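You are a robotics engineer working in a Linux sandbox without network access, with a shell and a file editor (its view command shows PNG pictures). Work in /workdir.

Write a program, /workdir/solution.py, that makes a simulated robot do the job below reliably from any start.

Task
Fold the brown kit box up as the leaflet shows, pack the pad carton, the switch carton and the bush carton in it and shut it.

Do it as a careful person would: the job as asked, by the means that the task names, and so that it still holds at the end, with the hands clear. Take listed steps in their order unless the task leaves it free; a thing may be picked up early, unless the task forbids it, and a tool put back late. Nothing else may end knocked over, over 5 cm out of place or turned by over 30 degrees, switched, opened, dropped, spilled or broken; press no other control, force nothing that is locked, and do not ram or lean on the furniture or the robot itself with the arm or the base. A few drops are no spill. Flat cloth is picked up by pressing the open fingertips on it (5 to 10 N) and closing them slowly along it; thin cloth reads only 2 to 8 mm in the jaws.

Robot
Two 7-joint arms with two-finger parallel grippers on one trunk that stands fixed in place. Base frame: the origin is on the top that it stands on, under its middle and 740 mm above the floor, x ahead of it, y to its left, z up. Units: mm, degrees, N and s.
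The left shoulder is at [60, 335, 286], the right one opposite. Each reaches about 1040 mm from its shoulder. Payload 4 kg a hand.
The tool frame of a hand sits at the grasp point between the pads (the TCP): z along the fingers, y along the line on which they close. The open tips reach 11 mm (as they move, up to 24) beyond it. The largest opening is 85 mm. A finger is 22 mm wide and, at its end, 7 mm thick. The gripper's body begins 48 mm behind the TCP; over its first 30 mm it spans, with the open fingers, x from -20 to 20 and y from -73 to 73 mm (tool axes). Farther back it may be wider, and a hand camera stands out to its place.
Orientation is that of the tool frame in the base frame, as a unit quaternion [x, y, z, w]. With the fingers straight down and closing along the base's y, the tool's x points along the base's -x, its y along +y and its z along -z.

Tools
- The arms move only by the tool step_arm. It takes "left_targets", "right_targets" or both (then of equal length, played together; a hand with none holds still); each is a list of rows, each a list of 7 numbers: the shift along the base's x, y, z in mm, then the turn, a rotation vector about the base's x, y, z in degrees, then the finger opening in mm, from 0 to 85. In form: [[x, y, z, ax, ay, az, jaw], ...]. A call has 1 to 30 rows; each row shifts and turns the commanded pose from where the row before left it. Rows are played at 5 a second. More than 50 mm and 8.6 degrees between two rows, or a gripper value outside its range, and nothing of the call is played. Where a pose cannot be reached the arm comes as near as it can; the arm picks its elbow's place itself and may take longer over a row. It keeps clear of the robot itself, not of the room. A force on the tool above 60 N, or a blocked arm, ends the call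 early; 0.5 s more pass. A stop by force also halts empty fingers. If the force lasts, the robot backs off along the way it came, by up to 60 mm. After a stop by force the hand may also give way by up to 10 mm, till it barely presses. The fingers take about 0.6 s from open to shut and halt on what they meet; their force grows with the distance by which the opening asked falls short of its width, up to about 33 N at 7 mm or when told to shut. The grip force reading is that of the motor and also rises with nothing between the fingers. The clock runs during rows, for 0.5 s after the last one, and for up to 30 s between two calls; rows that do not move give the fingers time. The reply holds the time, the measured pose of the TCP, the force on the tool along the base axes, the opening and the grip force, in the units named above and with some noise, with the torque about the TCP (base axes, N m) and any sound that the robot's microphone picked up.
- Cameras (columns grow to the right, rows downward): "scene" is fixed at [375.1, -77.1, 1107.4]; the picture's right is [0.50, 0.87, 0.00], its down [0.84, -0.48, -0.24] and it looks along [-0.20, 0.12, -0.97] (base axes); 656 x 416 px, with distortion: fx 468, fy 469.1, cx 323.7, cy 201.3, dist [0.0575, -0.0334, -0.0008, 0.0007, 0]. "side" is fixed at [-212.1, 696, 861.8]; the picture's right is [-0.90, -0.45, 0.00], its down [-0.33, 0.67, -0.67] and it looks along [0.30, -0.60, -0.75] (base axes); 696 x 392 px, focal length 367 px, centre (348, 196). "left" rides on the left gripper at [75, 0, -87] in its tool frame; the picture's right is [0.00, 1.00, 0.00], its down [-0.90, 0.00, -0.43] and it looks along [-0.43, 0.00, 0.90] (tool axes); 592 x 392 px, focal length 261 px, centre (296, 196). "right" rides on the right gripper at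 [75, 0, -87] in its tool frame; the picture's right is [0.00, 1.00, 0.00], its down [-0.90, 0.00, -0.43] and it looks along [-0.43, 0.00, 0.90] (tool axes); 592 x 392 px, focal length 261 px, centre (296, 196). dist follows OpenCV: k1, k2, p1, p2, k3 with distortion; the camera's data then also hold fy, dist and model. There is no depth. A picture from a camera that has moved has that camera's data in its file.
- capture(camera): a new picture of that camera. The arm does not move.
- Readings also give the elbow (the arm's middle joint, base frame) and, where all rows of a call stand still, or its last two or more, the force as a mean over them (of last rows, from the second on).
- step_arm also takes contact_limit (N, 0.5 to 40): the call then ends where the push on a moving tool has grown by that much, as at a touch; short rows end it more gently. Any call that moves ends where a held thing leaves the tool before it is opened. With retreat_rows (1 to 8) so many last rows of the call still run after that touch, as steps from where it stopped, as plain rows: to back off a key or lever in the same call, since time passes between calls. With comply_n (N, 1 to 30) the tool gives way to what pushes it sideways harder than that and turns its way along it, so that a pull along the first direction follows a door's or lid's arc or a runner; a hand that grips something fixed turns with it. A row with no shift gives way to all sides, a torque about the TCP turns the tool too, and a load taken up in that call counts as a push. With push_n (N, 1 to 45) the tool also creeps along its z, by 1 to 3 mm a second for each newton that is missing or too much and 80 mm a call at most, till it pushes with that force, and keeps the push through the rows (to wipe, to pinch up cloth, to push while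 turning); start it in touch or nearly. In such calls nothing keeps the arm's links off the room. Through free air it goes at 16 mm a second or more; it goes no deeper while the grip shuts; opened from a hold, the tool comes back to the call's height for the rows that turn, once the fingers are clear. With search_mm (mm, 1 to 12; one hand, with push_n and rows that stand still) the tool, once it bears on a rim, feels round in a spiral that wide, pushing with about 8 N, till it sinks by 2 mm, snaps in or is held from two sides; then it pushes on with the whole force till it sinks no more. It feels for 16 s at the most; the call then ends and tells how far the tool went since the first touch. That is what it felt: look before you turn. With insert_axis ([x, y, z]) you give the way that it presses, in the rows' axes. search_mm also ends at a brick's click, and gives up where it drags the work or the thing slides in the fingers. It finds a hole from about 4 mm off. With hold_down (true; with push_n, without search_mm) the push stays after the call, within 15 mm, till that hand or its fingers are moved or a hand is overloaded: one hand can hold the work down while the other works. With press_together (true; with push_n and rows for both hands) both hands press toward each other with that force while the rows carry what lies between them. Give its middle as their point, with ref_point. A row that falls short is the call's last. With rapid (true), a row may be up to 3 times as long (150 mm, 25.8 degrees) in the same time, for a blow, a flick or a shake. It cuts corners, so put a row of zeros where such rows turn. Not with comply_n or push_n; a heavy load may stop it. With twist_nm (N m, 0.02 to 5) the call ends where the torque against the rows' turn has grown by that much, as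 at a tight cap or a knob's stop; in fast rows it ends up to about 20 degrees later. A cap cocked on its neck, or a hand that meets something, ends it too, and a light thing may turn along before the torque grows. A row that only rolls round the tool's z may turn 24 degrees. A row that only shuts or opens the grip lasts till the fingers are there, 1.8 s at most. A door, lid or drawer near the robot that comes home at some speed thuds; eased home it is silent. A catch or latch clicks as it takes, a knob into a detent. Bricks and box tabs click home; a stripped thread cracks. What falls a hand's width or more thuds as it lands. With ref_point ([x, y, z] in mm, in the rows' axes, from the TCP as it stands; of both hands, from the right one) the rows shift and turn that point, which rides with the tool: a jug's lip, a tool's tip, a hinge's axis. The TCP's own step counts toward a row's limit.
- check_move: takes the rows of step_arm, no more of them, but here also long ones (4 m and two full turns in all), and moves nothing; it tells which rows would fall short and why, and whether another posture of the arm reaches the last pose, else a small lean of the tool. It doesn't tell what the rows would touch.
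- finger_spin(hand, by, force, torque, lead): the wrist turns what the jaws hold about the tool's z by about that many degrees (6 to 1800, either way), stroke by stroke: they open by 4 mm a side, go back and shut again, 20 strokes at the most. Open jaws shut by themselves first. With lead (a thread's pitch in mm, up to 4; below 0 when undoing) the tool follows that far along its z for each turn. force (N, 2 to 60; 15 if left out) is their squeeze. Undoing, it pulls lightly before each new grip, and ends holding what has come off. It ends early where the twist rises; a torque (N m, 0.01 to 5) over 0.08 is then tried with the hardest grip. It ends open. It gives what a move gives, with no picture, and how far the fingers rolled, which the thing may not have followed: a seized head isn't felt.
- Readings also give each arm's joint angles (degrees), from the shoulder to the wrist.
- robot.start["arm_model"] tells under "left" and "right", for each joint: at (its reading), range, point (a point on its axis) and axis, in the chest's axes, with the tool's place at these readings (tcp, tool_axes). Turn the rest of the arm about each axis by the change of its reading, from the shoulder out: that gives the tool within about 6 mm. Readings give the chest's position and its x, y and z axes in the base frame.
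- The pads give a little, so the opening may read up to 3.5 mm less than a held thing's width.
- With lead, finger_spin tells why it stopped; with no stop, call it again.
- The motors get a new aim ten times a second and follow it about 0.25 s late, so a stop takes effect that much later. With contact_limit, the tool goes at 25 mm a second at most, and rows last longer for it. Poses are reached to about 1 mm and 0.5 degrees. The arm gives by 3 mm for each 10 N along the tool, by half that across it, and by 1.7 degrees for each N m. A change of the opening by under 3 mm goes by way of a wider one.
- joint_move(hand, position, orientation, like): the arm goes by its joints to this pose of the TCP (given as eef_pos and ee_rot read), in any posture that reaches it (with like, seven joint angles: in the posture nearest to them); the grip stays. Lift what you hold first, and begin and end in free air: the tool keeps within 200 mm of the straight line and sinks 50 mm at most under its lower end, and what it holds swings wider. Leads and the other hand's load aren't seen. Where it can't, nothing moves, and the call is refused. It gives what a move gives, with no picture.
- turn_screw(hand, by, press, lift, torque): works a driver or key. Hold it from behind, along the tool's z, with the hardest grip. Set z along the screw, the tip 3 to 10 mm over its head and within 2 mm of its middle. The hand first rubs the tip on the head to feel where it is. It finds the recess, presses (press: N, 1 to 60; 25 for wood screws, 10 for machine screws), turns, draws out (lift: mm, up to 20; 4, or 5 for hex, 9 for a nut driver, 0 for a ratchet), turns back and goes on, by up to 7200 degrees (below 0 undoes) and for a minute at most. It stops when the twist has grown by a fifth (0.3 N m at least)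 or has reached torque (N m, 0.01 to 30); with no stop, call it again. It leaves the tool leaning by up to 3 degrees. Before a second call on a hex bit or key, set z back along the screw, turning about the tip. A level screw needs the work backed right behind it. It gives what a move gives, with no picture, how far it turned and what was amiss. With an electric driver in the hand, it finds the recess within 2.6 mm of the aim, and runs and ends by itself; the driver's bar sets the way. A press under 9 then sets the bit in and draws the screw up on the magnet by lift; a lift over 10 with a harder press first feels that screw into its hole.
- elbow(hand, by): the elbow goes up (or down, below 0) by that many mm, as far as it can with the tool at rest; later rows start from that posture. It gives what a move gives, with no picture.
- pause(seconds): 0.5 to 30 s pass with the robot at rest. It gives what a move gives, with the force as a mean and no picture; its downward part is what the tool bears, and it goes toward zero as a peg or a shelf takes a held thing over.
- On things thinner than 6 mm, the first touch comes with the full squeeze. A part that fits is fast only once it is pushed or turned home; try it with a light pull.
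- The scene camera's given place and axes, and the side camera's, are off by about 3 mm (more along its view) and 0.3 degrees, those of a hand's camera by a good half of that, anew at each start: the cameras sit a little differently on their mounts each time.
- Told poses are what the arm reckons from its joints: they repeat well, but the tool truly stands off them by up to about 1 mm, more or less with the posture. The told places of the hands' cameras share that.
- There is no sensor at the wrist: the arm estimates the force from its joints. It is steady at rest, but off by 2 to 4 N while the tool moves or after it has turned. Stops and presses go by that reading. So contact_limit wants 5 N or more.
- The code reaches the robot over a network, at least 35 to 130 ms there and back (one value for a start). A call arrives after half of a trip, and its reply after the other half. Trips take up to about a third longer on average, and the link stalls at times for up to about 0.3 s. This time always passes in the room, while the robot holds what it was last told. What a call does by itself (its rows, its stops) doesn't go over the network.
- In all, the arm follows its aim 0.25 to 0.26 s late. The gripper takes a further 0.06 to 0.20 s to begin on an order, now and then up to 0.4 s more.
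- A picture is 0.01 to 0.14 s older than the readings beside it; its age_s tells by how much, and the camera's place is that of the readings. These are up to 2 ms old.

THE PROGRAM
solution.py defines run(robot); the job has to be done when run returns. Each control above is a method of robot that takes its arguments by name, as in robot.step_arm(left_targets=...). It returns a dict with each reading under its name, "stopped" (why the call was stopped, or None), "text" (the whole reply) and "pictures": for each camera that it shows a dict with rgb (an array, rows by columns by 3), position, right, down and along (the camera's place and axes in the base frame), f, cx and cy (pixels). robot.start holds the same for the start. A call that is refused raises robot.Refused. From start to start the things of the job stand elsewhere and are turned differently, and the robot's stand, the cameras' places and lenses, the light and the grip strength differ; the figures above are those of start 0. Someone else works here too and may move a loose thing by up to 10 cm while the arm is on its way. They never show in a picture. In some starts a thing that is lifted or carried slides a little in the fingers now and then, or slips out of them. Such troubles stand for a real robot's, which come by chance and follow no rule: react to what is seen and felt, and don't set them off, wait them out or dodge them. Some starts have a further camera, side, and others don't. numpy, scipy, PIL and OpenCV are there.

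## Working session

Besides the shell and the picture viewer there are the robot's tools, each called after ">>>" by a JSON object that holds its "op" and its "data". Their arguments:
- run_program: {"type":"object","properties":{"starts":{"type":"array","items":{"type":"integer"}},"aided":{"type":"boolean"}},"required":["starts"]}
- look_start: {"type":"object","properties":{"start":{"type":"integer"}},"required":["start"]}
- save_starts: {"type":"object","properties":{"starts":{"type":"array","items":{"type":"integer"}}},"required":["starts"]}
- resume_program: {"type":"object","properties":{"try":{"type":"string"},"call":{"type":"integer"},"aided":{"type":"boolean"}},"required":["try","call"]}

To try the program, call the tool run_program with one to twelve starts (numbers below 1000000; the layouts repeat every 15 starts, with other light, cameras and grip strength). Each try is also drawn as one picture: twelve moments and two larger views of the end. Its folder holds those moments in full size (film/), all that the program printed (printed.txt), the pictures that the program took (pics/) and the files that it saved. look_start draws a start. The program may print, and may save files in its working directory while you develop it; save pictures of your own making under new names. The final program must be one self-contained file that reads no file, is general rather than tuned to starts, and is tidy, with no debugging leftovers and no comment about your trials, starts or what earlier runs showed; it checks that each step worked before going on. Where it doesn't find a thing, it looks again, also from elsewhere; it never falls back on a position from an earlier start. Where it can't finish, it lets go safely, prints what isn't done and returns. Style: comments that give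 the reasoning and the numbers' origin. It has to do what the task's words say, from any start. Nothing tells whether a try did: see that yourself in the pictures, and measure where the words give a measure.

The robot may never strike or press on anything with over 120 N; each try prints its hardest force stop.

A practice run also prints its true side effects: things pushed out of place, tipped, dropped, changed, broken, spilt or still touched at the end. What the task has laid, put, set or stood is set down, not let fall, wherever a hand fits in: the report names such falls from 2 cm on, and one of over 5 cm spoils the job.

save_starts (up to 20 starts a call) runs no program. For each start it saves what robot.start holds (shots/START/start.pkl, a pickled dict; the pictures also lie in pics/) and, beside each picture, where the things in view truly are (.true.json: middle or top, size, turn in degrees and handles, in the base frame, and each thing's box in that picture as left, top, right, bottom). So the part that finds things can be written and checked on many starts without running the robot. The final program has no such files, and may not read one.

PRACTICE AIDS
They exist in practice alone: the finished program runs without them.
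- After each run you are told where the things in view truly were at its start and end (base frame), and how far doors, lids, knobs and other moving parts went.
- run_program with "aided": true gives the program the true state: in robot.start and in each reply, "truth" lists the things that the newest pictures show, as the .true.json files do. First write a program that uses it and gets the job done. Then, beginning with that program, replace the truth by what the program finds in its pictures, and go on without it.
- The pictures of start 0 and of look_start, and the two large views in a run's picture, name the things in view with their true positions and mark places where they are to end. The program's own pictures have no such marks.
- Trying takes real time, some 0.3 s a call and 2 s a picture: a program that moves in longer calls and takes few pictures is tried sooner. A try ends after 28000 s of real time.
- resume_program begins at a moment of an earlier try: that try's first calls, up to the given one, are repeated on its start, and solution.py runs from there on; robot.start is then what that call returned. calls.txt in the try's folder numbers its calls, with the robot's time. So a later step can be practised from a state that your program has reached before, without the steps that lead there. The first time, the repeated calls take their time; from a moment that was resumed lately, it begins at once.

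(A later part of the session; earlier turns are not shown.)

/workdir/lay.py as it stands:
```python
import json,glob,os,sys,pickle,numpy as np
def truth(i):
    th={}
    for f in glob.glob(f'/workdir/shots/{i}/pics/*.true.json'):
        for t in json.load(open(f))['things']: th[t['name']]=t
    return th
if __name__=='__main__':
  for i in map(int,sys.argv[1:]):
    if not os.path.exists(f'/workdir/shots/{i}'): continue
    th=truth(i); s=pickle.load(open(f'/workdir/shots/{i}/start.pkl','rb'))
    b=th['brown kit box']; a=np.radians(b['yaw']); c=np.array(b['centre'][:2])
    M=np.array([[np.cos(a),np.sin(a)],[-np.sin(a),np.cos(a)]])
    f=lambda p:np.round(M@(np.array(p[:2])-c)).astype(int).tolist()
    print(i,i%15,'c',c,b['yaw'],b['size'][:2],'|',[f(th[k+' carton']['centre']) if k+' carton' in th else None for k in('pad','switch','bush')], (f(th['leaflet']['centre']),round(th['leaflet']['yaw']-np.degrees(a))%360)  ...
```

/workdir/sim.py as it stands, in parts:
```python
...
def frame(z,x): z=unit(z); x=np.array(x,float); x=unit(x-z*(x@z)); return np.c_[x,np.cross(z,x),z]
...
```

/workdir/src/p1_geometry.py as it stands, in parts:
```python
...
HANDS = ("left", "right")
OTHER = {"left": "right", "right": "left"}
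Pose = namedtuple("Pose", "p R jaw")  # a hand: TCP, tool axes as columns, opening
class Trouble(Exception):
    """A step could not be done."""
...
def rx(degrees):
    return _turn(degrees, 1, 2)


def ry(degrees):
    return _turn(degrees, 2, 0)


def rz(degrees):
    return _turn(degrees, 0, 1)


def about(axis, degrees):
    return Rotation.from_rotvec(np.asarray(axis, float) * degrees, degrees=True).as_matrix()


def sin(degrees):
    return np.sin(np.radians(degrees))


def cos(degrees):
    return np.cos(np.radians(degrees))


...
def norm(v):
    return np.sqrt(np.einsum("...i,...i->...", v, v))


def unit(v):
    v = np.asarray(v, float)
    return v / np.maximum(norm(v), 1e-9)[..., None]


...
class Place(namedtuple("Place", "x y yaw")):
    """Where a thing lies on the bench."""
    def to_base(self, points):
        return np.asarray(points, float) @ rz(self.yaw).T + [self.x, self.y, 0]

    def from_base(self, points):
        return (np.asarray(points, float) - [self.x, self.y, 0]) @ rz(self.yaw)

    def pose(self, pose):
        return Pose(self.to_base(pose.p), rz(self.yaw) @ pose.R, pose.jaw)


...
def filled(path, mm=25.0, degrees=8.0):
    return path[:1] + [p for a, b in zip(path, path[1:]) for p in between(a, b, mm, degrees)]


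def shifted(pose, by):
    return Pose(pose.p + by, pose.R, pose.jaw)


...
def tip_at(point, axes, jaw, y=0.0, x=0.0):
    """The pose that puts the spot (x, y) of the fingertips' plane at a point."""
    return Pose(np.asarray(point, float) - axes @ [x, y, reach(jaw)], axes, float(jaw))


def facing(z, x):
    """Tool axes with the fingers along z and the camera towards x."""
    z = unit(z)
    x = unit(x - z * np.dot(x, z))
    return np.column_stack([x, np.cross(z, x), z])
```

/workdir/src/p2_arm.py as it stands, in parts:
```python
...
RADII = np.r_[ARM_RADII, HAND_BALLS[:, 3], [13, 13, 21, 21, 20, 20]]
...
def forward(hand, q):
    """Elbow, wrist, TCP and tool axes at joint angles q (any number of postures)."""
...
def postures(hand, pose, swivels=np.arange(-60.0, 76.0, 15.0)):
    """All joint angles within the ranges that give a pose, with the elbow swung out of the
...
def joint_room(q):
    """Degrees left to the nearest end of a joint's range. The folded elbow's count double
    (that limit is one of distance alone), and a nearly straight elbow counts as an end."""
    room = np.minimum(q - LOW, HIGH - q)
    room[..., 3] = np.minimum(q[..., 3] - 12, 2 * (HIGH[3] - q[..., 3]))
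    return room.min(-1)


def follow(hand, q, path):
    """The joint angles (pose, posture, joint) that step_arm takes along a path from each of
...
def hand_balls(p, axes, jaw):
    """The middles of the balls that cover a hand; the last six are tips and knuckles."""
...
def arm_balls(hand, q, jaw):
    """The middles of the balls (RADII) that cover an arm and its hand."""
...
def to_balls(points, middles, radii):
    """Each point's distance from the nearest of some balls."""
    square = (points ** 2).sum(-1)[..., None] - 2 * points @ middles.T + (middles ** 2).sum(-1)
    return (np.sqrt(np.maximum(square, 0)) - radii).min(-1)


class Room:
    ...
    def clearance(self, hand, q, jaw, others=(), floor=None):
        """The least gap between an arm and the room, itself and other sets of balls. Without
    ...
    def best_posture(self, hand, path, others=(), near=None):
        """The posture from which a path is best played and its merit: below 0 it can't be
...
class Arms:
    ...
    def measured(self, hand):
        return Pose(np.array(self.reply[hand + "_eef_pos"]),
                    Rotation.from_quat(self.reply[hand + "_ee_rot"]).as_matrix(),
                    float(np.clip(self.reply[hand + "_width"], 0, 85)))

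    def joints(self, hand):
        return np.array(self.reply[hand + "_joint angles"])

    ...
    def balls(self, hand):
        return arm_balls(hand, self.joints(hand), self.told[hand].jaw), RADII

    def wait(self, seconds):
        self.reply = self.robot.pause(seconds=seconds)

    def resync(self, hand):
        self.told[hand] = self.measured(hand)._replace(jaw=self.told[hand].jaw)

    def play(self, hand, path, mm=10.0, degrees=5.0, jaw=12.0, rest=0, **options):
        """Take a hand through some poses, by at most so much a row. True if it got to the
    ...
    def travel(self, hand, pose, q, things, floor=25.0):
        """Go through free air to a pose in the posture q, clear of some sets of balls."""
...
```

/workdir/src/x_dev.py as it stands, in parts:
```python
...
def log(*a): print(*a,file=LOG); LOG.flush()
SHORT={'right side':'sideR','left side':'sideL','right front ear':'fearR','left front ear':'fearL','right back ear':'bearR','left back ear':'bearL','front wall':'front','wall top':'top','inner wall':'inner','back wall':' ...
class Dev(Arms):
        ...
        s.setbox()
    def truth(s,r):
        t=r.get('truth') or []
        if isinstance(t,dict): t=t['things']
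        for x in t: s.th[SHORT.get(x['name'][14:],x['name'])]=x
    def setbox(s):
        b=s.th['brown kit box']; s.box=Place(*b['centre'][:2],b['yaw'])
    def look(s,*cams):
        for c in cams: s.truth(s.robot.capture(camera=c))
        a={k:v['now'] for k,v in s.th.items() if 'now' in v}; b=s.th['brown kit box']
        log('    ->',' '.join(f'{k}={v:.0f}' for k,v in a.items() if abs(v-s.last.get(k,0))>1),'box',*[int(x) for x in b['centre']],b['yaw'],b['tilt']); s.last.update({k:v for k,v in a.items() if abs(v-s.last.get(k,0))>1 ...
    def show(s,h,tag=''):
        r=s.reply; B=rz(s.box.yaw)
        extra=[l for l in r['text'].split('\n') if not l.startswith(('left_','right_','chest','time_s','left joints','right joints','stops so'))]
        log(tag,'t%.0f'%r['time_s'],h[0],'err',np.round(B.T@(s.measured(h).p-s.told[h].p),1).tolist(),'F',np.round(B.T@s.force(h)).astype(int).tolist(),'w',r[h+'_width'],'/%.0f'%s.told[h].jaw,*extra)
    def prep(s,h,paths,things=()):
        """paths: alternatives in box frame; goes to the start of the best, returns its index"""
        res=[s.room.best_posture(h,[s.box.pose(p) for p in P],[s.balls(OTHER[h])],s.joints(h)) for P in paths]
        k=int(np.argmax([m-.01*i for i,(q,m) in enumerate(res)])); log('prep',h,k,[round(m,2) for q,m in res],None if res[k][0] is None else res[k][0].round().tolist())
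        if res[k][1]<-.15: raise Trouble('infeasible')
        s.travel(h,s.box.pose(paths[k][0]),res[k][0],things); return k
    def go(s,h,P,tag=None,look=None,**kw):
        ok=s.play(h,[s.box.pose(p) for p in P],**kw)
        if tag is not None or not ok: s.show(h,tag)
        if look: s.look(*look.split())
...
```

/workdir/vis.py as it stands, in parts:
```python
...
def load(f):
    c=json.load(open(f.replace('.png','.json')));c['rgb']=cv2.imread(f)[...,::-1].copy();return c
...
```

```bash
cd /workdir && cat > src/p3_box.py <<'E'
# ---------------------------------------------------------------- the box

# The flat blank as measured in the hand cameras' pictures. Box frame: the origin is under the
# middle of the floor, x points to the right side and y to the lid. The card is 3 mm thick and
# bends about its middle. pivot is a point of a panel's crease, out leads away from the crease.
CARD = 3.0
Panel = namedtuple("Panel", "parent pivot out length outline")


def _panels():
    def across(half):
        return half + [(-x, y) for x, y in half[::-1]]

    table = {
        "floor": (None, (0, 0), (0, 1), across([(96.5, -86.5), (96.5, 86.9)])),
        "front wall": ("floor", (0, -86.5), (0, -1), across([(97.5, -139.6), (97.5, -86.5)])),
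        "wall top": ("front wall", (0, -139.6), (0, -1), across([(93.5, -146.4), (93.5, -139.6)])),
        "inner wall": ("wall top", (0, -146.4), (0, -1), across([(91.5, -197.5), (93.5, -146.4)])),
        "back wall": ("floor", (0, 86.9), (0, 1), across([(97, 86.9), (97, 139.8)])),
        "lid": ("back wall", (0, 139.8), (0, 1), across([(92.2, 139.8), (92.2, 302.7)])),
        "flap": ("lid", (0, 302.7), (0, 1), across([(86, 302.7), (76, 346.7)]))}
    ear = [(100, 83.2), (148.3, 83.2), (148.3, 125), (138, 142.5), (100, 142.5)]
    wing = [(92.2, 146), (100, 147), (110, 154), (120, 165), (136, 194), (136, 277), (92.2, 295)]
    side = [(96.5, -84.5), (149.7, -84.5), (149.7, 84.5), (96.5, 84.5)]
    for which, s in (("left", -1), ("right", 1)):
        table[which + " side"] = ("floor", (96.5 * s, 0), (s, 0), np.multiply(side, [s, 1])[::s])
        table[which + " wing"] = ("lid", (92.2 * s, 235), (s, 0), np.multiply(wing, [s, 1])[::s])
        for end, e in (("front", -1), ("back", 1)):
            table["%s %s ear" % (which, end)] = (which + " side", (96.5 * s, 83.2 * e), (0, e),
                                                 np.multiply(ear, [s, e])[::s * e])
    panels = {}
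    for name, (parent, pivot, out, outline) in table.items():
        pivot, out = np.r_[pivot, CARD / 2], np.r_[out, 0.0]
        outline = np.c_[outline, np.full(len(outline), CARD / 2)]
        panels[name] = Panel(parent, pivot, out, ((outline - pivot) @ out).max(), outline)
    return panels


PANELS = _panels()


def frames(angles):
    """For each panel, the turn and the shift that take it from the flat blank to its place
    when the creases are at these angles (flat where none is given)."""
    found = {"floor": (np.eye(3), np.zeros(3))}
    for name, panel in PANELS.items():
        if panel.parent:
            turn, shift = found[panel.parent]
            own = turn @ about(np.cross(panel.out, Z), angles.get(name, 0.0))
            found[name] = own, shift + (turn - own) @ panel.pivot
    return found


def _dots(outline, step=14.0):
    rim = [a + (b - a) * t for a, b in zip(outline, np.roll(outline, -1, 0))
           for t in np.linspace(0, 1, int(norm(b - a) / step) + 1, endpoint=False)]
    low, high = outline.min(0), outline.max(0)
    inner = [(x, y, CARD / 2) for x in np.arange(low[0], high[0], 1.6 * step)
             for y in np.arange(low[1], high[1], 1.6 * step)
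             if cv2.pointPolygonTest(outline[:, :2].astype(np.float32), (x, y), True) > 8]
    return np.array(rim + inner)


DOTS = {name: _dots(panel.outline) for name, panel in PANELS.items()}


def card_dots(*states, above=-1.0):
    """Dots all over the card (box frame) in each of these states, above a height."""
    dots = np.vstack([DOTS[name] @ turn.T + shift
                      for angles in states for name, (turn, shift) in frames(angles).items()])
    return np.unique(dots[dots[:, 2] > above].round(), axis=0)


class Crease:
    """A panel's crease as it lies in the box frame. Its points are given by how far they are
    out (along the unfolded panel), up (where the panel points at 90 degrees) and along it."""

    def __init__(self, name, angles):
        panel = PANELS[name]
        turn, shift = frames(angles)[panel.parent]
        self.origin, self.out, self.up = turn @ panel.pivot + shift, turn @ panel.out, turn @ Z
        self.axis = np.cross(self.out, self.up)

    def point(self, out, up, along=0.0):
        return self.origin + out * self.out + up * self.up + along * self.axis

    def ray(self, degrees):
        return cos(degrees) * self.out + sin(degrees) * self.up


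E
cat > prim.py <<'E'
def compliance(hand,q):
    J=(forward(hand,q+.01*np.eye(7))[2]-forward(hand,q)[2]).T/np.radians(.01)
    return J/np.array([760e3]*4+[470e3]*3)@J.T
def pusher(c,along,lean,flip,tilt=4):
    R=facing(-(cos(lean)*c.ray(90+tilt)+sin(lean)*c.axis),flip*c.ray(tilt))
    return lambda x,z:tip_at(c.point(x,z,along),R,0,-7*np.sign(round(R[:,1]@c.up,3)),-flip*11)
def holder(p,az,tilt,flip=1):
    d=rz(az)@X; R=facing(-(cos(tilt)*Z+sin(tilt)*d),-flip*d)
    return tip_at(p,R,0,0,-flip*11)
def leaflet_block(t):
    pl=Place(*t['centre'][:2],t['yaw']); F=[]
    for n,p in((X,(210,0,0)),(-X,(-210,0,0)),(Y,(0,97,0)),(Z,(0,0,265)),(unit([0,-265,180]),(0,-97,0))):
        n=rz(pl.yaw)@n; F.append([*n,n@pl.to_base(p)])
    return np.array(F)
PARK=np.array([-20.,-10,0,60,0,90,0])
SPOTS={'floor':[(x,y,3) for x in(-40,0,40) for y in(-35,0,35)],'lid':[(x,y,3) for x in(-35,0,35) for y in(180,215)]}
class W(Dev):
    def init(s):
        s.room.blocks['leaflet']=leaflet_block(s.th['leaflet']); s.holder=None
        for h in HANDS: s.play(h,[s.told[h]._replace(jaw=0)],jaw=30)
    @property
    def angles(s):
        inv={v:k.replace('lid wing','wing').replace('lid flap','flap') for k,v in SHORT.items()}
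        return {inv[k]:v['now'] for k,v in s.th.items() if k in inv}
    def things(s):
        p=card_dots(s.angles,above=15)
        return [(s.box.to_base(p),4.)] if len(p) else []
    def plan(s,panel,paths,states):
        card=card_dots(*[{**s.angles,**a} for a in states],above=8)
        H=[holder(p,a,t,f) for p in SPOTS[panel] for a in range(0,360,30) for t in(25,42) for f in(1,-1)]
        p,R,j=map(np.array,zip(*H)); hb=hand_balls(p,R,j); cg=(to_balls(hb,card,1.5)-RADII[9:]).min(1)
        best=(-9,)
        for w in HANDS:
            o=OTHER[w]; Q=[];I=[]
            for i in np.nonzero(cg>3)[0]:
                q=postures(o,s.box.pose(H[i]),np.array([-30.,0,30,60])); q=q[joint_room(q)>8]; Q.append(q); I+=[i]*len(q)
            if not I: continue
            Q=np.vstack(Q); I=np.array(I)
            hm=np.min([(joint_room(Q)-3)/17,(s.room.clearance(o,Q,0.)-6)/34,cg[I]/15,np.ones(len(Q))],0)
            bonus=-.0003*np.abs(Q-s.joints(o)).max(1)+.2*(np.abs(Q-s.joints(o)).max(1)<10)
            k=hm>0; Q,I,hm,bonus=Q[k],I[k],hm[k],bonus[k]
            if not len(Q): continue
            B=arm_balls(o,Q,0.).astype(np.float32)
            for k,P in enumerate(paths):
                P=[s.box.pose(p) for p in P]; q,m=s.room.best_posture(w,P,near=s.joints(w))
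                if q is None or m+.2<best[0]: continue
                F=filled(P); wb=arm_balls(w,follow(w,[q],F)[0][:,0],np.array([p.jaw for p in F]))[::2]
                g=(to_balls(B,wb.reshape(-1,3).astype(np.float32),np.tile(RADII,len(wb)).astype(np.float32))-RADII).min(1)
                mm=np.minimum(np.minimum(hm,m),(g-6)/34); sc=mm+bonus-.01*k; i=sc.argmax()
                if sc[i]>best[0]: best=(sc[i],mm[i],w,k,q,H[I[i]],Q[i])
        log('plan',best[1:4])
        if best[0]<0: raise Trouble('no plan')
        return best[2:]
    def clear(s,h):
        if s.holder==h: s.resync(h); s.holder=None
        z=s.told[h].p[2]
        if z<110: s.play(h,[shifted(s.told[h],(115-z)*Z)],mm=20)
    def park(s,h):
        s.clear(h); _,_,p,R=forward(h,PARK); s.travel(h,Pose(p,R,0.),PARK,s.things())
    def bear(s,h,F,n=1,**kw):
        for _ in range(n): s.play(h,[s.told[h]._replace(p=s.measured(h).p+compliance(h,s.joints(h))@F)],mm=5,**kw)
    def engage(s,panel,paths,states):
        w,k,q,hp,hq=s.plan(panel,paths,states); o=OTHER[w]; s.clear(w)
        if s.holder!=o or np.abs(hq-s.joints(o)).max()>=10:
            s.clear(o)
            if s.room.clearance(o,hq,0.,[s.balls(w)])<s.room.clearance(o,hq,0.) or norm(s.told[w].p-s.box.pose(hp).p)<250: s.park(w)
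            hp=s.box.pose(hp); above=shifted(hp,80*Z)
            s.travel(o,above,follow(o,[hq],filled([hp,above]))[0][-1,0],s.things())
            s.play(o,[shifted(hp,1*Z)],mm=15); s.bear(o,-30*Z,2,rest=2); s.holder=o; s.show(o,'hold')
        s.travel(w,s.box.pose(paths[k][0]),q,s.things()); s.see(w); return w,k
    def see(s,*c): s.look(*c); s.setbox()
    def fold(s,name,L,top,panel,alongs,N=15,fine=False):
        c=Crease(name,s.angles); V=[pusher(c,a,l,f) for l in(0,15,-15,30,-30) for a in alongs for f in(1,-1)]
        r=L-16
        def over(P,a0):
            return [P(L*cos(t)+1.5*sin(t)-3*cos(t),max(0,L*sin(t)-16)) for t in np.arange(a0,90,10)]+[P(r*cos(t)+1.5*sin(t),r*sin(t)-1.5*cos(t)) for t in np.linspace(90,top,int((top-90)/10)+2)]
        w,k=s.engage(panel,[[P(L+10,85),P(L+10,0)]+over(P,0) for P in V],[{name:a} for a in np.linspace(0,top,8)]); P=V[k]; B=rz(s.box.yaw)
        for _ in range(3):
            if L*sin(s.angles[name])>7: break
            s.go(w,[P(L+8,20),P(L+8,3)],mm=15); s.go(w,[P(L+8,-3.5),P(L,-3.5)],mm=3)
            s.bear(w,B@(-N*c.out-2*Z),3); s.show(w,'pre'); p0=s.measured(w).p; C=compliance(w,s.joints(w))
            e=55 if L<60 else 30
            s.play(w,[s.told[w]._replace(p=p0+B@(L*(c.ray(t)-c.out))+C@B@(-N*c.ray(t)+200/L*c.ray(t+90))) for t in np.linspace(0,e,7)[1:]],mm=30); s.show(w,'arc')
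            s.play(w,[s.told[w]._replace(p=s.measured(w).p+B@c.out*(L*(1-cos(e))+15))]); s.bear(s.holder,-30*Z); s.go(w,[P(L+10,85)],mm=20); s.see(w)
        a=s.angles[name]; z=max(0,L*sin(a)-16)
        s.go(w,[P(L*cos(a)+10,85),P(L*cos(a)+10,z)],mm=15); s.go(w,over(P,a),'top',mm=6+L/20); s.wait(5); s.look(w); s.show(s.holder)
        s.go(w,over(P,70 if top>120 else 35)[::-1]+[P(L*.85+10,L+10)],mm=12); s.clear(w); s.see(w)
    def ear(s,name,top=158):
        c=Crease(name,s.angles); sg=np.sign(c.axis[2]); V=[]
        for tx,ty in((0,0),(20,0),(-20,0),(0,20),(0,-20)):
            for roll in(0,90,180,270):
                R=rx(tx)@ry(ty)@facing(-Z,rz(roll)@X)
                hull=np.array([[x,y*b,z] for x in(-11,11) for b in(-1,1) for y,z in((7,0),(13,-8),(13,-32))])@R.T
                def at(t,gap=0,hull=hull,R=R):
                    n=c.ray(t+90); return tip_at(c.point(0,0,sg*24)+38*c.ray(t)-((hull@n).max()+1.5+gap)*n,R,0)
                V.append(at)
        mk=lambda at:[shifted(at(0,10),65*Z),at(0,10)]+[at(t) for t in np.linspace(0,top,12)]
        w,k=s.engage('floor',[mk(at) for at in V],[{name:a} for a in np.linspace(0,top,8)]); at=V[k]
        s.go(w,mk(at),'top'); s.wait(5); s.look(w); s.go(w,[at(t) for t in(140,120,100,80)]); s.clear(w); s.see(w)
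    def drag(s,h,to,spot=(0,0,3)):
        V=[]
        for tilt in(0,20,35):
            for az in range(0,360,30):
                for f in(1,-1):
                    d=rz(az)@X; R=facing(-(cos(tilt)*Z+sin(tilt)*d),-f*d); V.append(tip_at(spot,R,70,0,-f*11*(tilt>0)))
        mk=lambda p:[shifted(s.box.pose(p),60*Z),s.box.pose(p),to.pose(p),shifted(to.pose(p),60*Z)]
        res=[s.room.best_posture(h,mk(p),[s.balls(OTHER[h])],s.joints(h)) for p in V]; k=int(np.argmax([m-.003*i for i,(q,m) in enumerate(res)])); log('drag',k,res[k][1])
        P=mk(V[k]); s.travel(h,P[0],res[k][0],s.things()); s.play(h,[P[1]]); s.bear(h,-14*Z,2); off=s.told[h].p-P[1].p
        s.play(h,[shifted(P[2],off)],degrees=2,rest=2); s.show(h,'dragged'); s.play(h,[P[3]]); s.play(h,[P[3]._replace(jaw=0)],jaw=30); s.see(h)
def run(robot):
    try: d=W(robot); exp(d)
    except Trouble as e: log('TROUBLE',e)
E
cat > e.py <<'E'
def exp(d):
    d.init(); d.park('right')
    d.drag('left',Place(340,350,154),(0,-40,3))
    d.fold('left side',53.2,134,'floor',(0,50,-50))
    d.fold('right side',53.2,134,'floor',(0,50,-50))
E
python3 - <<'E'
exec(open('/workdir/src/p1_geometry.py').read())
import sys; sys.path.insert(0,'/workdir')
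from lay import truth
for i in(1,3,19,5,6,7,11,14):
    t=truth(i); print(i,[t[k]['centre'][:2] for k in('brown kit box','pad carton','switch carton','bush carton','leaflet')],t['leaflet']['yaw'])
E
```

```text
1 [[284.0, 333.0], [409.0, 574.0], [563.0, 561.0], [322.0, 637.0], [483.0, 116.0]] -148.0
3 [[223.0, 270.0], [410.0, 511.0], [208.0, 522.0], [340.0, 572.0], [378.0, 64.0]] -134.0
19 [[264.0, 379.0], [474.0, 504.0], [526.0, 617.0], [427.0, 650.0], [483.0, 125.0]] -148.0
5 [[260.0, 400.0], [543.0, 404.0], [492.0, 511.0], [467.0, 696.0], [401.0, 95.0]] -131.0
6 [[269.0, 377.0], [588.0, 507.0], [375.0, 617.0], [484.0, 543.0], [380.0, 61.0]] -147.0
7 [[300.0, 343.0], [535.0, 515.0], [350.0, 633.0], [431.0, 579.0], [503.0, 133.0]] -126.0
11 [[314.0, 388.0], [601.0, 575.0], [396.0, 738.0], [430.0, 632.0], [502.0, 101.0]] -133.0
14 [[259.0, 337.0], [569.0, 566.0], [304.0, 617.0], [398.0, 576.0], [407.0, 44.0]] -152.0
```

```bash
cd /workdir && cat > e.py <<'E'
def exp(d):
    d.init(); d.park('right')
    d.drag('left',Place(378,392,122),(0,-40,3))
    d.fold('left side',53.2,134,'floor',(0,50,-50))
    d.fold('right side',53.2,134,'floor',(0,50,-50))
    d.ear('right front ear'); d.ear('left front ear'); d.look('scene')
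E
./build src/x_dev.py prim.py e.py
```

```text
(no output)
```

>>> {"op": "run_program", "data": {"starts": [11], "aided": true}}

```text
start 11: the program ran to its end; ended at 8 s after 4 calls; force stops 0; side effects: none; picture: runs/014_start11/film.png
truly, at the start (base frame, mm): brown kit box middle [314.0, 388.0, 2.0], turned 108.0 degrees; pad carton middle [601.0, 575.0, 10.0], turned 160.0 degrees; brown kit box inside top [312.0, 387.0, 3.0], turned 108.0 degrees; switch carton middle [396.0, 738.0, 13.0], turned -76.0 degrees; bush carton middle [430.0, 632.0, 10.0], turned -24.0 degrees; leaflet middle [502.0, 101.0, 133.0], turned -133.0 degrees; brown kit box right front ear middle [383.0, 540.0, 2.0], turned to -0.0 degrees (shut 90.0, open 0.0); brown kit box right side middle [276.0, 505.0, 2.0], turned to 0.0 degrees (shut 90.0, open 0.0); brown kit box front wall middle [422.0, 423.0, 2.0], turned to -0.0 degrees (shut 90.0, open 0.0); brown kit box wall top middle [450.0, 432.0, 2.0], turned to -0.0 degrees (shut 90.0, open 0.0); brown kit box inner wall middle [478.0, 441.0, 2.0], turned to -0.0 degrees (shut 90.0, open 0.0); brown kit box left side middle [352.0, 271.0, 2.0], turned to 0.0 degrees (shut 90.0, open 0.0); brown kit box left back ear middle [245.0, 236.0, 2.0], turned to 0.0 degrees (shut 90.0, open 0.0); brown kit box right back ear middle [169.0, 470.0, 2.0], turned to 0.0 degrees (shut 90.0, open 0.0); brown kit box left front ear middle [459.0, 306.0, 2.0], turned to -0.0 degrees (shut 90.0, open 0.0); brown kit box left lid wing middle [135.0, 211.0, 2.0], turned to 0.0 degrees (shut 90.0, open 0.0)
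truly, at the end (base frame, mm): brown kit box middle [314.0, 388.0, 2.0], turned 108.0 degrees; pad carton middle [601.0, 575.0, 10.0], turned 160.0 degrees; brown kit box inside top [312.0, 387.0, 3.0], turned 108.0 degrees; switch carton middle [396.0, 738.0, 13.0], turned -76.0 degrees; bush carton middle [430.0, 632.0, 10.0], turned -24.0 degrees; brown kit box right front ear middle [383.0, 540.0, 2.0], turned to -0.0 degrees (shut 90.0, open 0.0); brown kit box right side middle [276.0, 505.0, 2.0], turned to 0.0 degrees (shut 90.0, open 0.0); brown kit box front wall middle [422.0, 423.0, 2.0], turned to -0.0 degrees (shut 90.0, open 0.0); brown kit box wall top middle [450.0, 432.0, 2.0], turned to -0.0 degrees (shut 90.0, open 0.0); brown kit box inner wall middle [478.0, 441.0, 2.0], turned to -0.0 degrees (shut 90.0, open 0.0); brown kit box right back ear middle [169.0, 470.0, 2.0], turned to 0.0 degrees (shut 90.0, open 0.0); brown kit box left front ear middle [459.0, 306.0, 2.0], turned to -0.0 degrees (shut 90.0, open 0.0); brown kit box back wall middle [206.0, 353.0, 2.0], turned to -0.0 degrees (shut 90.0, open 0.0); brown kit box left side middle [352.0, 271.0, 2.0], turned to 0.0 degrees (shut 90.0, open 0.0); leaflet middle [502.0, 101.0, 133.0], turned -133.0 degrees
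truly, parts that move: brown kit box right front ear turns from 90 (shut) to 0 (open) degrees: -0 at the start, -0 to -0 on the way, -0 at the end; brown kit box right side turns from 90 (shut) to 0 (open) degrees: 0 at the start, 0 to 0 on the way, 0 at the end; brown kit box front wall turns from 90 (shut) to 0 (open) degrees: -0 at the start, -0 to -0 on the way, -0 at the end; brown kit box wall top turns from 90 (shut) to 0 (open) degrees: -0 at the start, -0 to -0 on the way, -0 at the end; brown kit box inner wall turns from 90 (shut) to 0 (open) degrees: -0 at the start, -0 to -0 on the way, -0 at the end; brown kit box left side turns from 90 (shut) to 0 (open) degrees: 0 at the start, 0 to 0 on the way, 0 at the end; brown kit box left back ear turns from 90 (shut) to 0 (open) degrees: 0 at the start, 0 to 0 on the way, 0 at the end; brown kit box right back ear turns from 90 (shut) to 0 (open) degrees: 0 at the start, 0 to 0 on the way, 0 at the end
```

```bash
cd /workdir && ./lg
```

```text
TROUBLE the right arm was stopped on its way
```

```bash
cd /workdir && cat runs/014_start11/calls.txt | cut -c1-400; python3 -c "
import pickle;s=pickle.load(open('shots/11/start.pkl','rb'));print([(k,s[k]) for k in s if 'joint' in k or 'pos' in k])"
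```

```text
1 1.1 s pause
2 3.0 s step_arm
3 5.0 s step_arm
4 8.4 s joint_move
[('left_eef_pos', [386.8, 547.3, 341.7]), ('left_joint angles', [-10.7, 11.5, 29.1, 88.3, -5.6, 81.6, -139.9]), ('right_eef_pos', [370.5, 66.4, 328.2]), ('right_joint angles', [52.0, 26.8, 0.4, 67.5, -0.2, 85.6, 128.4]), ('chest position', [0.0, -0.1, 286.0])]
```

View /workdir/runs/014_start11/film.png

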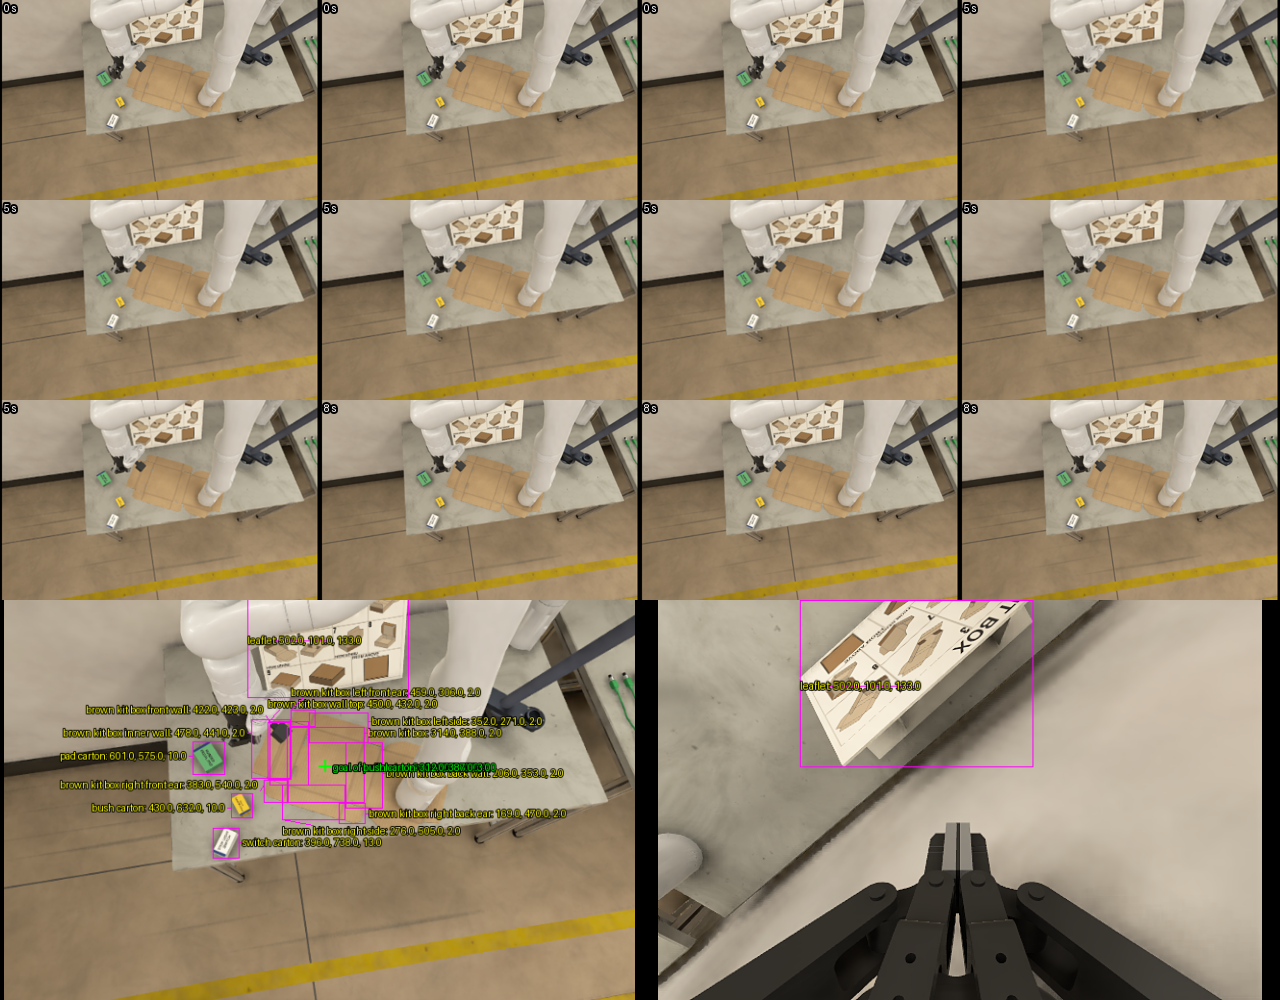

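```bash
cd /workdir
python3 - <<'E'
s=open('/workdir/prim.py').read()
a=s.index("    def park(s,h):"); b=s.index("    def bear(")
s=s[:a]+'''    def park(s,h,avoid=()):
        s.clear(h); q0=s.joints(h)
        Q=np.array([q0]+[[a,b,0,c,0,(np.sign(q0[5]) or 1)*e,q0[6]] for a in range(-150,151,15) for b in(-30,-10,10) for c in(50,80) for e in(40,90)])
        g=np.minimum(s.room.clearance(h,Q,0.,[s.balls(OTHER[h]),*avoid],60),40); k=np.argmax(g-.01*np.abs(Q-q0).max(1))
        if k: _,_,p,R=forward(h,Q[k]); s.travel(h,Pose(p,R,0.),Q[k],s.things())
'''+s[b:]
s=s.replace("s.holder=None\n        for h in HANDS","s.holder=None\n        n=X if abs(s.box.yaw)<60 else unit([-1,1,0]); s.room.blocks['wall']=np.array([[*n,-440 if n[1]==0 else -465]])\n        for h in HANDS")
s=s.replace("            if s.room.clearance(o,hq,0.,[s.balls(w)])<s.room.clearance(o,hq,0.) or norm(s.told[w].p-s.box.pose(hp).p)<250: s.park(w)\n","")
s=s.replace("            s.travel(o,above,follow(o,[hq],filled([hp,above]))[0][-1,0],s.things())","            qa=follow(o,[hq],filled([hp,above]))[0][-1,0]; s.park(w,[(arm_balls(o,x,0.),RADII) for x in(hq,qa)]); s.travel(o,above,qa,s.things())")
open('/workdir/prim.py','w').write(s)
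E
sed -i "s/; d.park('right')//" e.py; ./build src/x_dev.py prim.py e.py
```

```text
(no output)
```

>>> {"op": "run_program", "data": {"starts": [11], "aided": true}}

```text
start 11: the program ran to its end; ended at 243 s after 133 calls; force stops 0; side effects: kit box is still touched; picture: runs/015_start11/film.png
truly, at the start (base frame, mm): brown kit box middle [314.0, 388.0, 2.0], turned 108.0 degrees; pad carton middle [601.0, 575.0, 10.0], turned 160.0 degrees; brown kit box inside top [312.0, 387.0, 3.0], turned 108.0 degrees; switch carton middle [396.0, 738.0, 13.0], turned -76.0 degrees; bush carton middle [430.0, 632.0, 10.0], turned -24.0 degrees; leaflet middle [502.0, 101.0, 133.0], turned -133.0 degrees; brown kit box right front ear middle [383.0, 540.0, 2.0], turned to -0.0 degrees (shut 90.0, open 0.0); brown kit box right side middle [276.0, 505.0, 2.0], turned to 0.0 degrees (shut 90.0, open 0.0); brown kit box front wall middle [422.0, 423.0, 2.0], turned to -0.0 degrees (shut 90.0, open 0.0); brown kit box wall top middle [450.0, 432.0, 2.0], turned to -0.0 degrees (shut 90.0, open 0.0); brown kit box inner wall middle [478.0, 441.0, 2.0], turned to -0.0 degrees (shut 90.0, open 0.0); brown kit box left side middle [352.0, 271.0, 2.0], turned to 0.0 degrees (shut 90.0, open 0.0); brown kit box left back ear middle [245.0, 236.0, 2.0], turned to 0.0 degrees (shut 90.0, open 0.0); brown kit box right back ear middle [169.0, 470.0, 2.0], turned to 0.0 degrees (shut 90.0, open 0.0); brown kit box left front ear middle [459.0, 306.0, 2.0], turned to -0.0 degrees (shut 90.0, open 0.0); brown kit box left lid wing middle [135.0, 211.0, 2.0], turned to 0.0 degrees (shut 90.0, open 0.0)
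truly, at the end (base frame, mm): brown kit box middle [319.0, 359.0, 2.0], turned 98.0 degrees; pad carton middle [601.0, 575.0, 10.0], turned 160.0 degrees; brown kit box inside top [317.0, 359.0, 3.0], turned 98.0 degrees; switch carton middle [396.0, 738.0, 13.0], turned -76.0 degrees; bush carton middle [430.0, 632.0, 10.0], turned -24.0 degrees; brown kit box right front ear middle [390.0, 451.0, 38.0], turned to 88.4 degrees (shut 90.0, open 0.0); brown kit box left side middle [337.0, 237.0, 2.0], turned to 0.1 degrees (shut 90.0, open 0.0); brown kit box back wall middle [207.0, 342.0, 2.0], turned to 0.1 degrees (shut 90.0, open 0.0); brown kit box left back ear middle [226.0, 221.0, 2.0], turned to 0.1 degrees (shut 90.0, open 0.0); brown kit box front wall middle [431.0, 375.0, 2.0], turned to 0.0 degrees (shut 90.0, open 0.0); brown kit box wall top middle [461.0, 380.0, 2.0], turned to 0.1 degrees (shut 90.0, open 0.0); brown kit box right side middle [303.0, 465.0, 26.0], turned to 66.5 degrees (shut 90.0, open 0.0); brown kit box inner wall middle [490.0, 384.0, 2.0], turned to 0.0 degrees (shut 90.0, open 0.0); brown kit box left front ear middle [448.0, 254.0, 2.0], turned to 0.0 degrees (shut 90.0, open 0.0); brown kit box right back ear middle [192.0, 448.0, 26.0], turned to 0.0 degrees (shut 90.0, open 0.0); brown kit box lid middle [100.0, 327.0, 2.0], turned to -0.1 degrees (shut 90.0, open 0.0)
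truly, parts that move: brown kit box right front ear turns from 90 (shut) to 0 (open) degrees: -0 at the start, -0 to 152 on the way, 88.4 at the end; brown kit box right side turns from 90 (shut) to 0 (open) degrees: 0 at the start, 0 to 127.7 on the way, 66.5 at the end; brown kit box front wall turns from 90 (shut) to 0 (open) degrees: -0 at the start, -0 to 0.1 on the way, 0 at the end; brown kit box wall top turns from 90 (shut) to 0 (open) degrees: -0 at the start, -0 to 0.1 on the way, 0.1 at the end; brown kit box inner wall turns from 90 (shut) to 0 (open) degrees: -0 at the start, -0 to -0 on the way, 0 at the end; brown kit box left side turns from 90 (shut) to 0 (open) degrees: 0 at the start, 0 to 1.1 on the way, 0.1 at the end; brown kit box left back ear turns from 90 (shut) to 0 (open) degrees: 0 at the start, 0 to 0.1 on the way, 0.1 at the end; brown kit box right back ear turns from 90 (shut) to 0 (open) degrees: 0 at the start, 0 to 0 on the way, 0 at the end
```

```bash
cd /workdir && ./lg
```

```text
drag 0 1.0
dragged t24 l err [-0.6, -0.3, 1.7] F [-3, 7, 6] w 70.4 /70
    ->  box 340 389 2 110.0 0
plan (np.float64(1.0), 'right', 2)
hold t45 l err [-1.6, -2.5, 4.3] F [-3, -1, 14] w 0.0 /0
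    ->  box 338 390 2 111.0 0
pre t66 r err [-5.8, 0.5, -2.1] F [-8, -2, 3] w 0.0 /0
arc t68 r err [-0.4, 0.3, -0.2] F [2, -5, 1] w 0.0 /0
    ->  box 328 408 2 104.0 0
pre t79 r err [-5.3, -1.2, -2.1] F [-4, -3, 2] w 0.0 /0
arc t81 r err [-0.5, -0.3, -0.4] F [3, -3, 1] w 0.0 /0
    -> sideL=1 box 321 422 2 98.0 0
pre t91 r err [-4.4, -1.7, -2.3] F [-5, -4, 0] w 0.0 /0
arc t93 r err [-0.6, -0.3, -0.5] F [3, -3, 2] w 0.0 /0
    -> sideL=0 box 313 436 2 90.0 0
top t104 r err [-1.9, 0.3, -0.4] F [2, -3, 1] w 0.0 /0
    ->  box 313 440 2 89.0 0
 t110 l err [1.7, -1.5, 4.1] F [0, 2, 11] w 0.0 /0
    ->  box 313 440 2 89.0 0
plan (np.float64(1.0), 'left', 0)
hold t142 r err [0.0, 0.0, 0.0] F [3, -3, 1] w 0.0 /0 stopped in row 10 (right hand): the arm was blocked; the commanded pose is now the measured one
    ->  box 312 439 2 89.0 0
pre t158 l err [4.6, -1.4, 2.9] F [9, 2, 6] w 0.0 /0
arc t160 l err [0.4, -0.3, 0.0] F [1, 0, 1] w 0.0 /0
    ->  box 312 417 2 90.0 0
pre t172 l err [3.5, -0.7, 2.6] F [7, 0, 4] w 0.0 /0
arc t173 l err [0.2, 0.4, 0.7] F [2, 0, 0] w 0.0 /0
    ->  box 315 392 2 94.0 0
pre t186 l err [2.9, -1.6, 2.3] F [8, -1, 5] w 0.0 /0
arc t187 l err [-0.4, -0.0, 0.5] F [2, 1, 0] w 0.0 /0
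    ->  box 321 371 2 98.0 0
top t200 l err [-0.6, -0.2, 2.2] F [6, 3, 4] w 0.0 /0
    -> sideR=128 box 323 366 2 99.0 0
 t206 r err [7.6, -6.7, 32.2] F [0, -3, 33] w 0.0 /0
    -> sideR=73 box 323 367 2 99.0 0
plan (np.float64(1.0), 'left', 0)
hold t225 r err [11.6, -3.6, 23.4] F [13, -5, 25] w 0.0 /0
    ->  box 319 360 2 98.0 0
top t234 l err [0.3, -0.5, -0.1] F [1, -1, 2] w 0.0 /0
    -> fearR=152 sideR=67 box 319 359 2 98.0 0
    -> fearR=88 box 319 359 2 98.0 0
plan (np.float64(-0.040744687559922), 'right', 0)
TROUBLE no plan
```

```bash
cd /workdir && python3 - <<'E'
s=open('src/x_dev.py').read()
s=s.replace("    def truth(s,r):","""    def play(s,h,*a,**k):
        ok=super().play(h,*a,**k)
        import pickle; pickle.dump((h,tuple(s.told[h]),{k:v for k,v in s.reply.items() if k not in('pictures','truth')}),open('data.pkl','ab')); return ok
    def truth(s,r):""")
open('src/x_dev.py','w').write(s)
E
cat > e.py <<'E'
import time
def exp(d):
    d.init(); t0=time.time()
    for h,az,tilt,f in(('left',270,25,1),('left',0,42,1),('right',120,25,1),('right',120,42,1)):
        hp=holder((0,0,3),az,tilt,f); d.park(OTHER[h],[(arm_balls(h,q,0.),RADII) for q in postures(h,d.box.pose(hp),np.array([0.]))])
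        d.prep(h,[[shifted(hp,60*Z),hp]]); d.go(h,[shifted(hp,2*Z)],'free',mm=20,rest=2)
        for z in(6,12): d.go(h,[shifted(hp,-z*Z)],'z%d'%z,rest=2)
        try:
            d.play(h,[d.told[h]],rest=10,push_n=30,insert_axis=[0,0,-1],hold_down=True); d.show(h,'push'); d.wait(1); d.show(h,'after')
        except d.robot.Refused as e: log(e)
        d.play(h,[shifted(d.told[h],100*Z)],mm=20); d.show(h,'up'); d.resync(h); log('real',time.time()-t0,time.process_time())
    d.see('right'); d.park('right',[(d.box.to_base([[0,0,100],[0,0,300]]),150.)])
    for jaw,F,mv,rot in((0,20,(0,-40,0),0),(70,18,(-40,0,0),0),(70,18,(0,0,0),15)):
        p=tip_at((0,-40,3),facing(-Z,Y),jaw); d.prep('left',[[shifted(p,40*Z),p]]); d.go('left',[shifted(p,-F*.45*Z)],'pressed',rest=2)
        d.go('left',[Pose(p.p+mv-F*.45*Z,rz(rot)@p.R,jaw)],'moved',mm=5,degrees=2); d.play('left',[shifted(d.told['left'],50*Z)],mm=20); b=d.box; d.see('left'); log(b.from_base([*d.box[:2],0]).round())
    log('real',time.time()-t0,time.process_time())
E
./build src/x_dev.py prim.py e.py
```

```text
(no output)
```

>>> {"op": "run_program", "data": {"starts": [11,7], "aided": true}}

```text
start 11: the program ran to its end; ended at 121 s after 66 calls; force stops 1, the hardest at 60 N; side effects: none; picture: runs/016_start11/film.png
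truly, at the start (base frame, mm): brown kit box middle [314.0, 388.0, 2.0], turned 108.0 degrees; pad carton middle [601.0, 575.0, 10.0], turned 160.0 degrees; brown kit box inside top [312.0, 387.0, 3.0], turned 108.0 degrees; switch carton middle [396.0, 738.0, 13.0], turned -76.0 degrees; bush carton middle [430.0, 632.0, 10.0], turned -24.0 degrees; leaflet middle [502.0, 101.0, 133.0], turned -133.0 degrees; brown kit box right front ear middle [383.0, 540.0, 2.0], turned to -0.0 degrees (shut 90.0, open 0.0); brown kit box right side middle [276.0, 505.0, 2.0], turned to 0.0 degrees (shut 90.0, open 0.0); brown kit box front wall middle [422.0, 423.0, 2.0], turned to -0.0 degrees (shut 90.0, open 0.0); brown kit box wall top middle [450.0, 432.0, 2.0], turned to -0.0 degrees (shut 90.0, open 0.0); brown kit box inner wall middle [478.0, 441.0, 2.0], turned to -0.0 degrees (shut 90.0, open 0.0); brown kit box left side middle [352.0, 271.0, 2.0], turned to 0.0 degrees (shut 90.0, open 0.0); brown kit box left back ear middle [245.0, 236.0, 2.0], turned to 0.0 degrees (shut 90.0, open 0.0); brown kit box right back ear middle [169.0, 470.0, 2.0], turned to 0.0 degrees (shut 90.0, open 0.0); brown kit box left front ear middle [459.0, 306.0, 2.0], turned to -0.0 degrees (shut 90.0, open 0.0); brown kit box left lid wing middle [135.0, 211.0, 2.0], turned to 0.0 degrees (shut 90.0, open 0.0)
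truly, at the end (base frame, mm): brown kit box middle [348.0, 378.0, 2.0], turned 107.0 degrees; pad carton middle [601.0, 575.0, 10.0], turned 160.0 degrees; brown kit box inside top [346.0, 377.0, 3.0], turned 107.0 degrees; switch carton middle [396.0, 738.0, 13.0], turned -76.0 degrees; bush carton middle [430.0, 632.0, 10.0], turned -24.0 degrees; brown kit box front wall middle [456.0, 410.0, 2.0], turned to 0.1 degrees (shut 90.0, open 0.0); brown kit box wall top middle [485.0, 419.0, 2.0], turned to 0.0 degrees (shut 90.0, open 0.0); brown kit box right side middle [312.0, 496.0, 2.0], turned to 0.3 degrees (shut 90.0, open 0.0); brown kit box left side middle [383.0, 260.0, 2.0], turned to 0.4 degrees (shut 90.0, open 0.0); brown kit box inner wall middle [513.0, 427.0, 2.0], turned to 0.0 degrees (shut 90.0, open 0.0); brown kit box right front ear middle [420.0, 528.0, 2.0], turned to 0.1 degrees (shut 90.0, open 0.0); brown kit box left front ear middle [491.0, 292.0, 2.0], turned to 0.1 degrees (shut 90.0, open 0.0); brown kit box back wall middle [239.0, 345.0, 2.0], turned to 0.2 degrees (shut 90.0, open 0.0); brown kit box right back ear middle [205.0, 463.0, 2.0], turned to 0.4 degrees (shut 90.0, open 0.0); brown kit box left back ear middle [275.0, 228.0, 2.0], turned to 0.4 degrees (shut 90.0, open 0.0); brown kit box lid middle [136.0, 314.0, 2.0], turned to -0.2 degrees (shut 90.0, open 0.0)
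truly, parts that move: brown kit box right front ear turns from 90 (shut) to 0 (open) degrees: -0 at the start, -0 to 0.1 on the way, 0.1 at the end; brown kit box right side turns from 90 (shut) to 0 (open) degrees: 0 at the start, 0 to 0.3 on the way, 0.3 at the end; brown kit box front wall turns from 90 (shut) to 0 (open) degrees: -0 at the start, -0 to 0.1 on the way, 0.1 at the end; brown kit box wall top turns from 90 (shut) to 0 (open) degrees: -0 at the start, -0 to -0 on the way, 0 at the end; brown kit box inner wall turns from 90 (shut) to 0 (open) degrees: -0 at the start, -0 to -0 on the way, 0 at the end; brown kit box left side turns from 90 (shut) to 0 (open) degrees: 0 at the start, 0 to 0.4 on the way, 0.4 at the end; brown kit box left back ear turns from 90 (shut) to 0 (open) degrees: 0 at the start, 0 to 0.4 on the way, 0.4 at the end; brown kit box right back ear turns from 90 (shut) to 0 (open) degrees: 0 at the start, 0 to 0.4 on the way, 0.4 at the end

start 7: the program ran to its end; ended at 21 s after 11 calls; force stops 0; side effects: none; picture: runs/016_start7/film.png
truly, at the start (base frame, mm): brown kit box middle [300.0, 343.0, 2.0], turned 154.0 degrees; pad carton middle [535.0, 515.0, 10.0], turned -132.0 degrees; brown kit box inside top [300.0, 342.0, 3.0], turned 154.0 degrees; switch carton middle [350.0, 633.0, 13.0], turned -20.0 degrees; bush carton middle [431.0, 579.0, 10.0], turned -130.0 degrees; leaflet middle [503.0, 133.0, 133.0], turned -126.0 degrees; brown kit box left lid wing middle [302.0, 92.0, 2.0], turned to 0.0 degrees (shut 90.0, open 0.0); brown kit box left back ear middle [361.0, 188.0, 2.0], turned to 0.0 degrees (shut 90.0, open 0.0); brown kit box lid middle [202.0, 145.0, 2.0],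 turned to 0.0 degrees (shut 90.0, open 0.0); brown kit box inner wall middle [377.0, 498.0, 2.0], turned to -0.0 degrees (shut 90.0, open 0.0); brown kit box lid flap middle [156.0, 52.0, 2.0], turned to 0.0 degrees (shut 90.0, open 0.0); brown kit box wall top middle [364.0, 472.0, 2.0], turned to -0.0 degrees (shut 90.0, open 0.0); brown kit box front wall middle [351.0, 445.0, 2.0], turned to -0.0 degrees (shut 90.0, open 0.0); brown kit box back wall middle [250.0, 242.0, 2.0], turned to -0.0 degrees (shut 90.0, open 0.0); brown kit box right front ear middle [240.0, 499.0, 2.0], turned to -0.0 degrees (shut 90.0, open 0.0); brown kit box left side middle [411.0, 289.0, 2.0], turned to 0.0 degrees (shut 90.0, open 0.0)
truly, at the end (base frame, mm): brown kit box middle [300.0, 343.0, 2.0], turned 154.0 degrees; pad carton middle [535.0, 515.0, 10.0], turned -132.0 degrees; brown kit box inside top [300.0, 342.0, 3.0], turned 154.0 degrees; switch carton middle [350.0, 633.0, 13.0], turned -20.0 degrees; bush carton middle [431.0, 579.0, 10.0], turned -130.0 degrees; brown kit box back wall middle [250.0, 242.0, 2.0], turned to 0.0 degrees (shut 90.0, open 0.0); brown kit box front wall middle [350.0, 445.0, 2.0], turned to 0.0 degrees (shut 90.0, open 0.0); brown kit box right side middle [190.0, 398.0, 2.0], turned to 0.0 degrees (shut 90.0, open 0.0); brown kit box left side middle [411.0, 289.0, 2.0], turned to 0.0 degrees (shut 90.0, open 0.0); brown kit box wall top middle [364.0, 472.0, 2.0], turned to -0.0 degrees (shut 90.0, open 0.0); brown kit box right back ear middle [140.0, 297.0, 2.0], turned to 0.0 degrees (shut 90.0, open 0.0); brown kit box left back ear middle [361.0, 188.0, 2.0], turned to 0.0 degrees (shut 90.0, open 0.0); brown kit box right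 front ear middle [240.0, 499.0, 2.0], turned to -0.0 degrees (shut 90.0, open 0.0); brown kit box left front ear middle [460.0, 390.0, 2.0], turned to -0.0 degrees (shut 90.0, open 0.0); brown kit box inner wall middle [377.0, 498.0, 2.0], turned to -0.0 degrees (shut 90.0, open 0.0); leaflet middle [503.0, 133.0, 133.0], turned -126.0 degrees
truly, parts that move: brown kit box left lid wing turns from 90 (shut) to 0 (open) degrees: 0 at the start, 0 to 0 on the way, 0 at the end; brown kit box left back ear turns from 90 (shut) to 0 (open) degrees: 0 at the start, 0 to 0 on the way, 0 at the end; brown kit box lid turns from 90 (shut) to 0 (open) degrees: 0 at the start, 0 to 0 on the way, -0 at the end; brown kit box inner wall turns from 90 (shut) to 0 (open) degrees: -0 at the start, -0 to -0 on the way, -0 at the end; brown kit box lid flap turns from 90 (shut) to 0 (open) degrees: 0 at the start, 0 to 0 on the way, 0 at the end; brown kit box wall top turns from 90 (shut) to 0 (open) degrees: -0 at the start, -0 to -0 on the way, -0 at the end; brown kit box front wall turns from 90 (shut) to 0 (open) degrees: -0 at the start, -0 to -0 on the way, 0 at the end; brown kit box back wall turns from 90 (shut) to 0 (open) degrees: -0 at the start, -0 to 0.1 on the way, 0 at the end
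```

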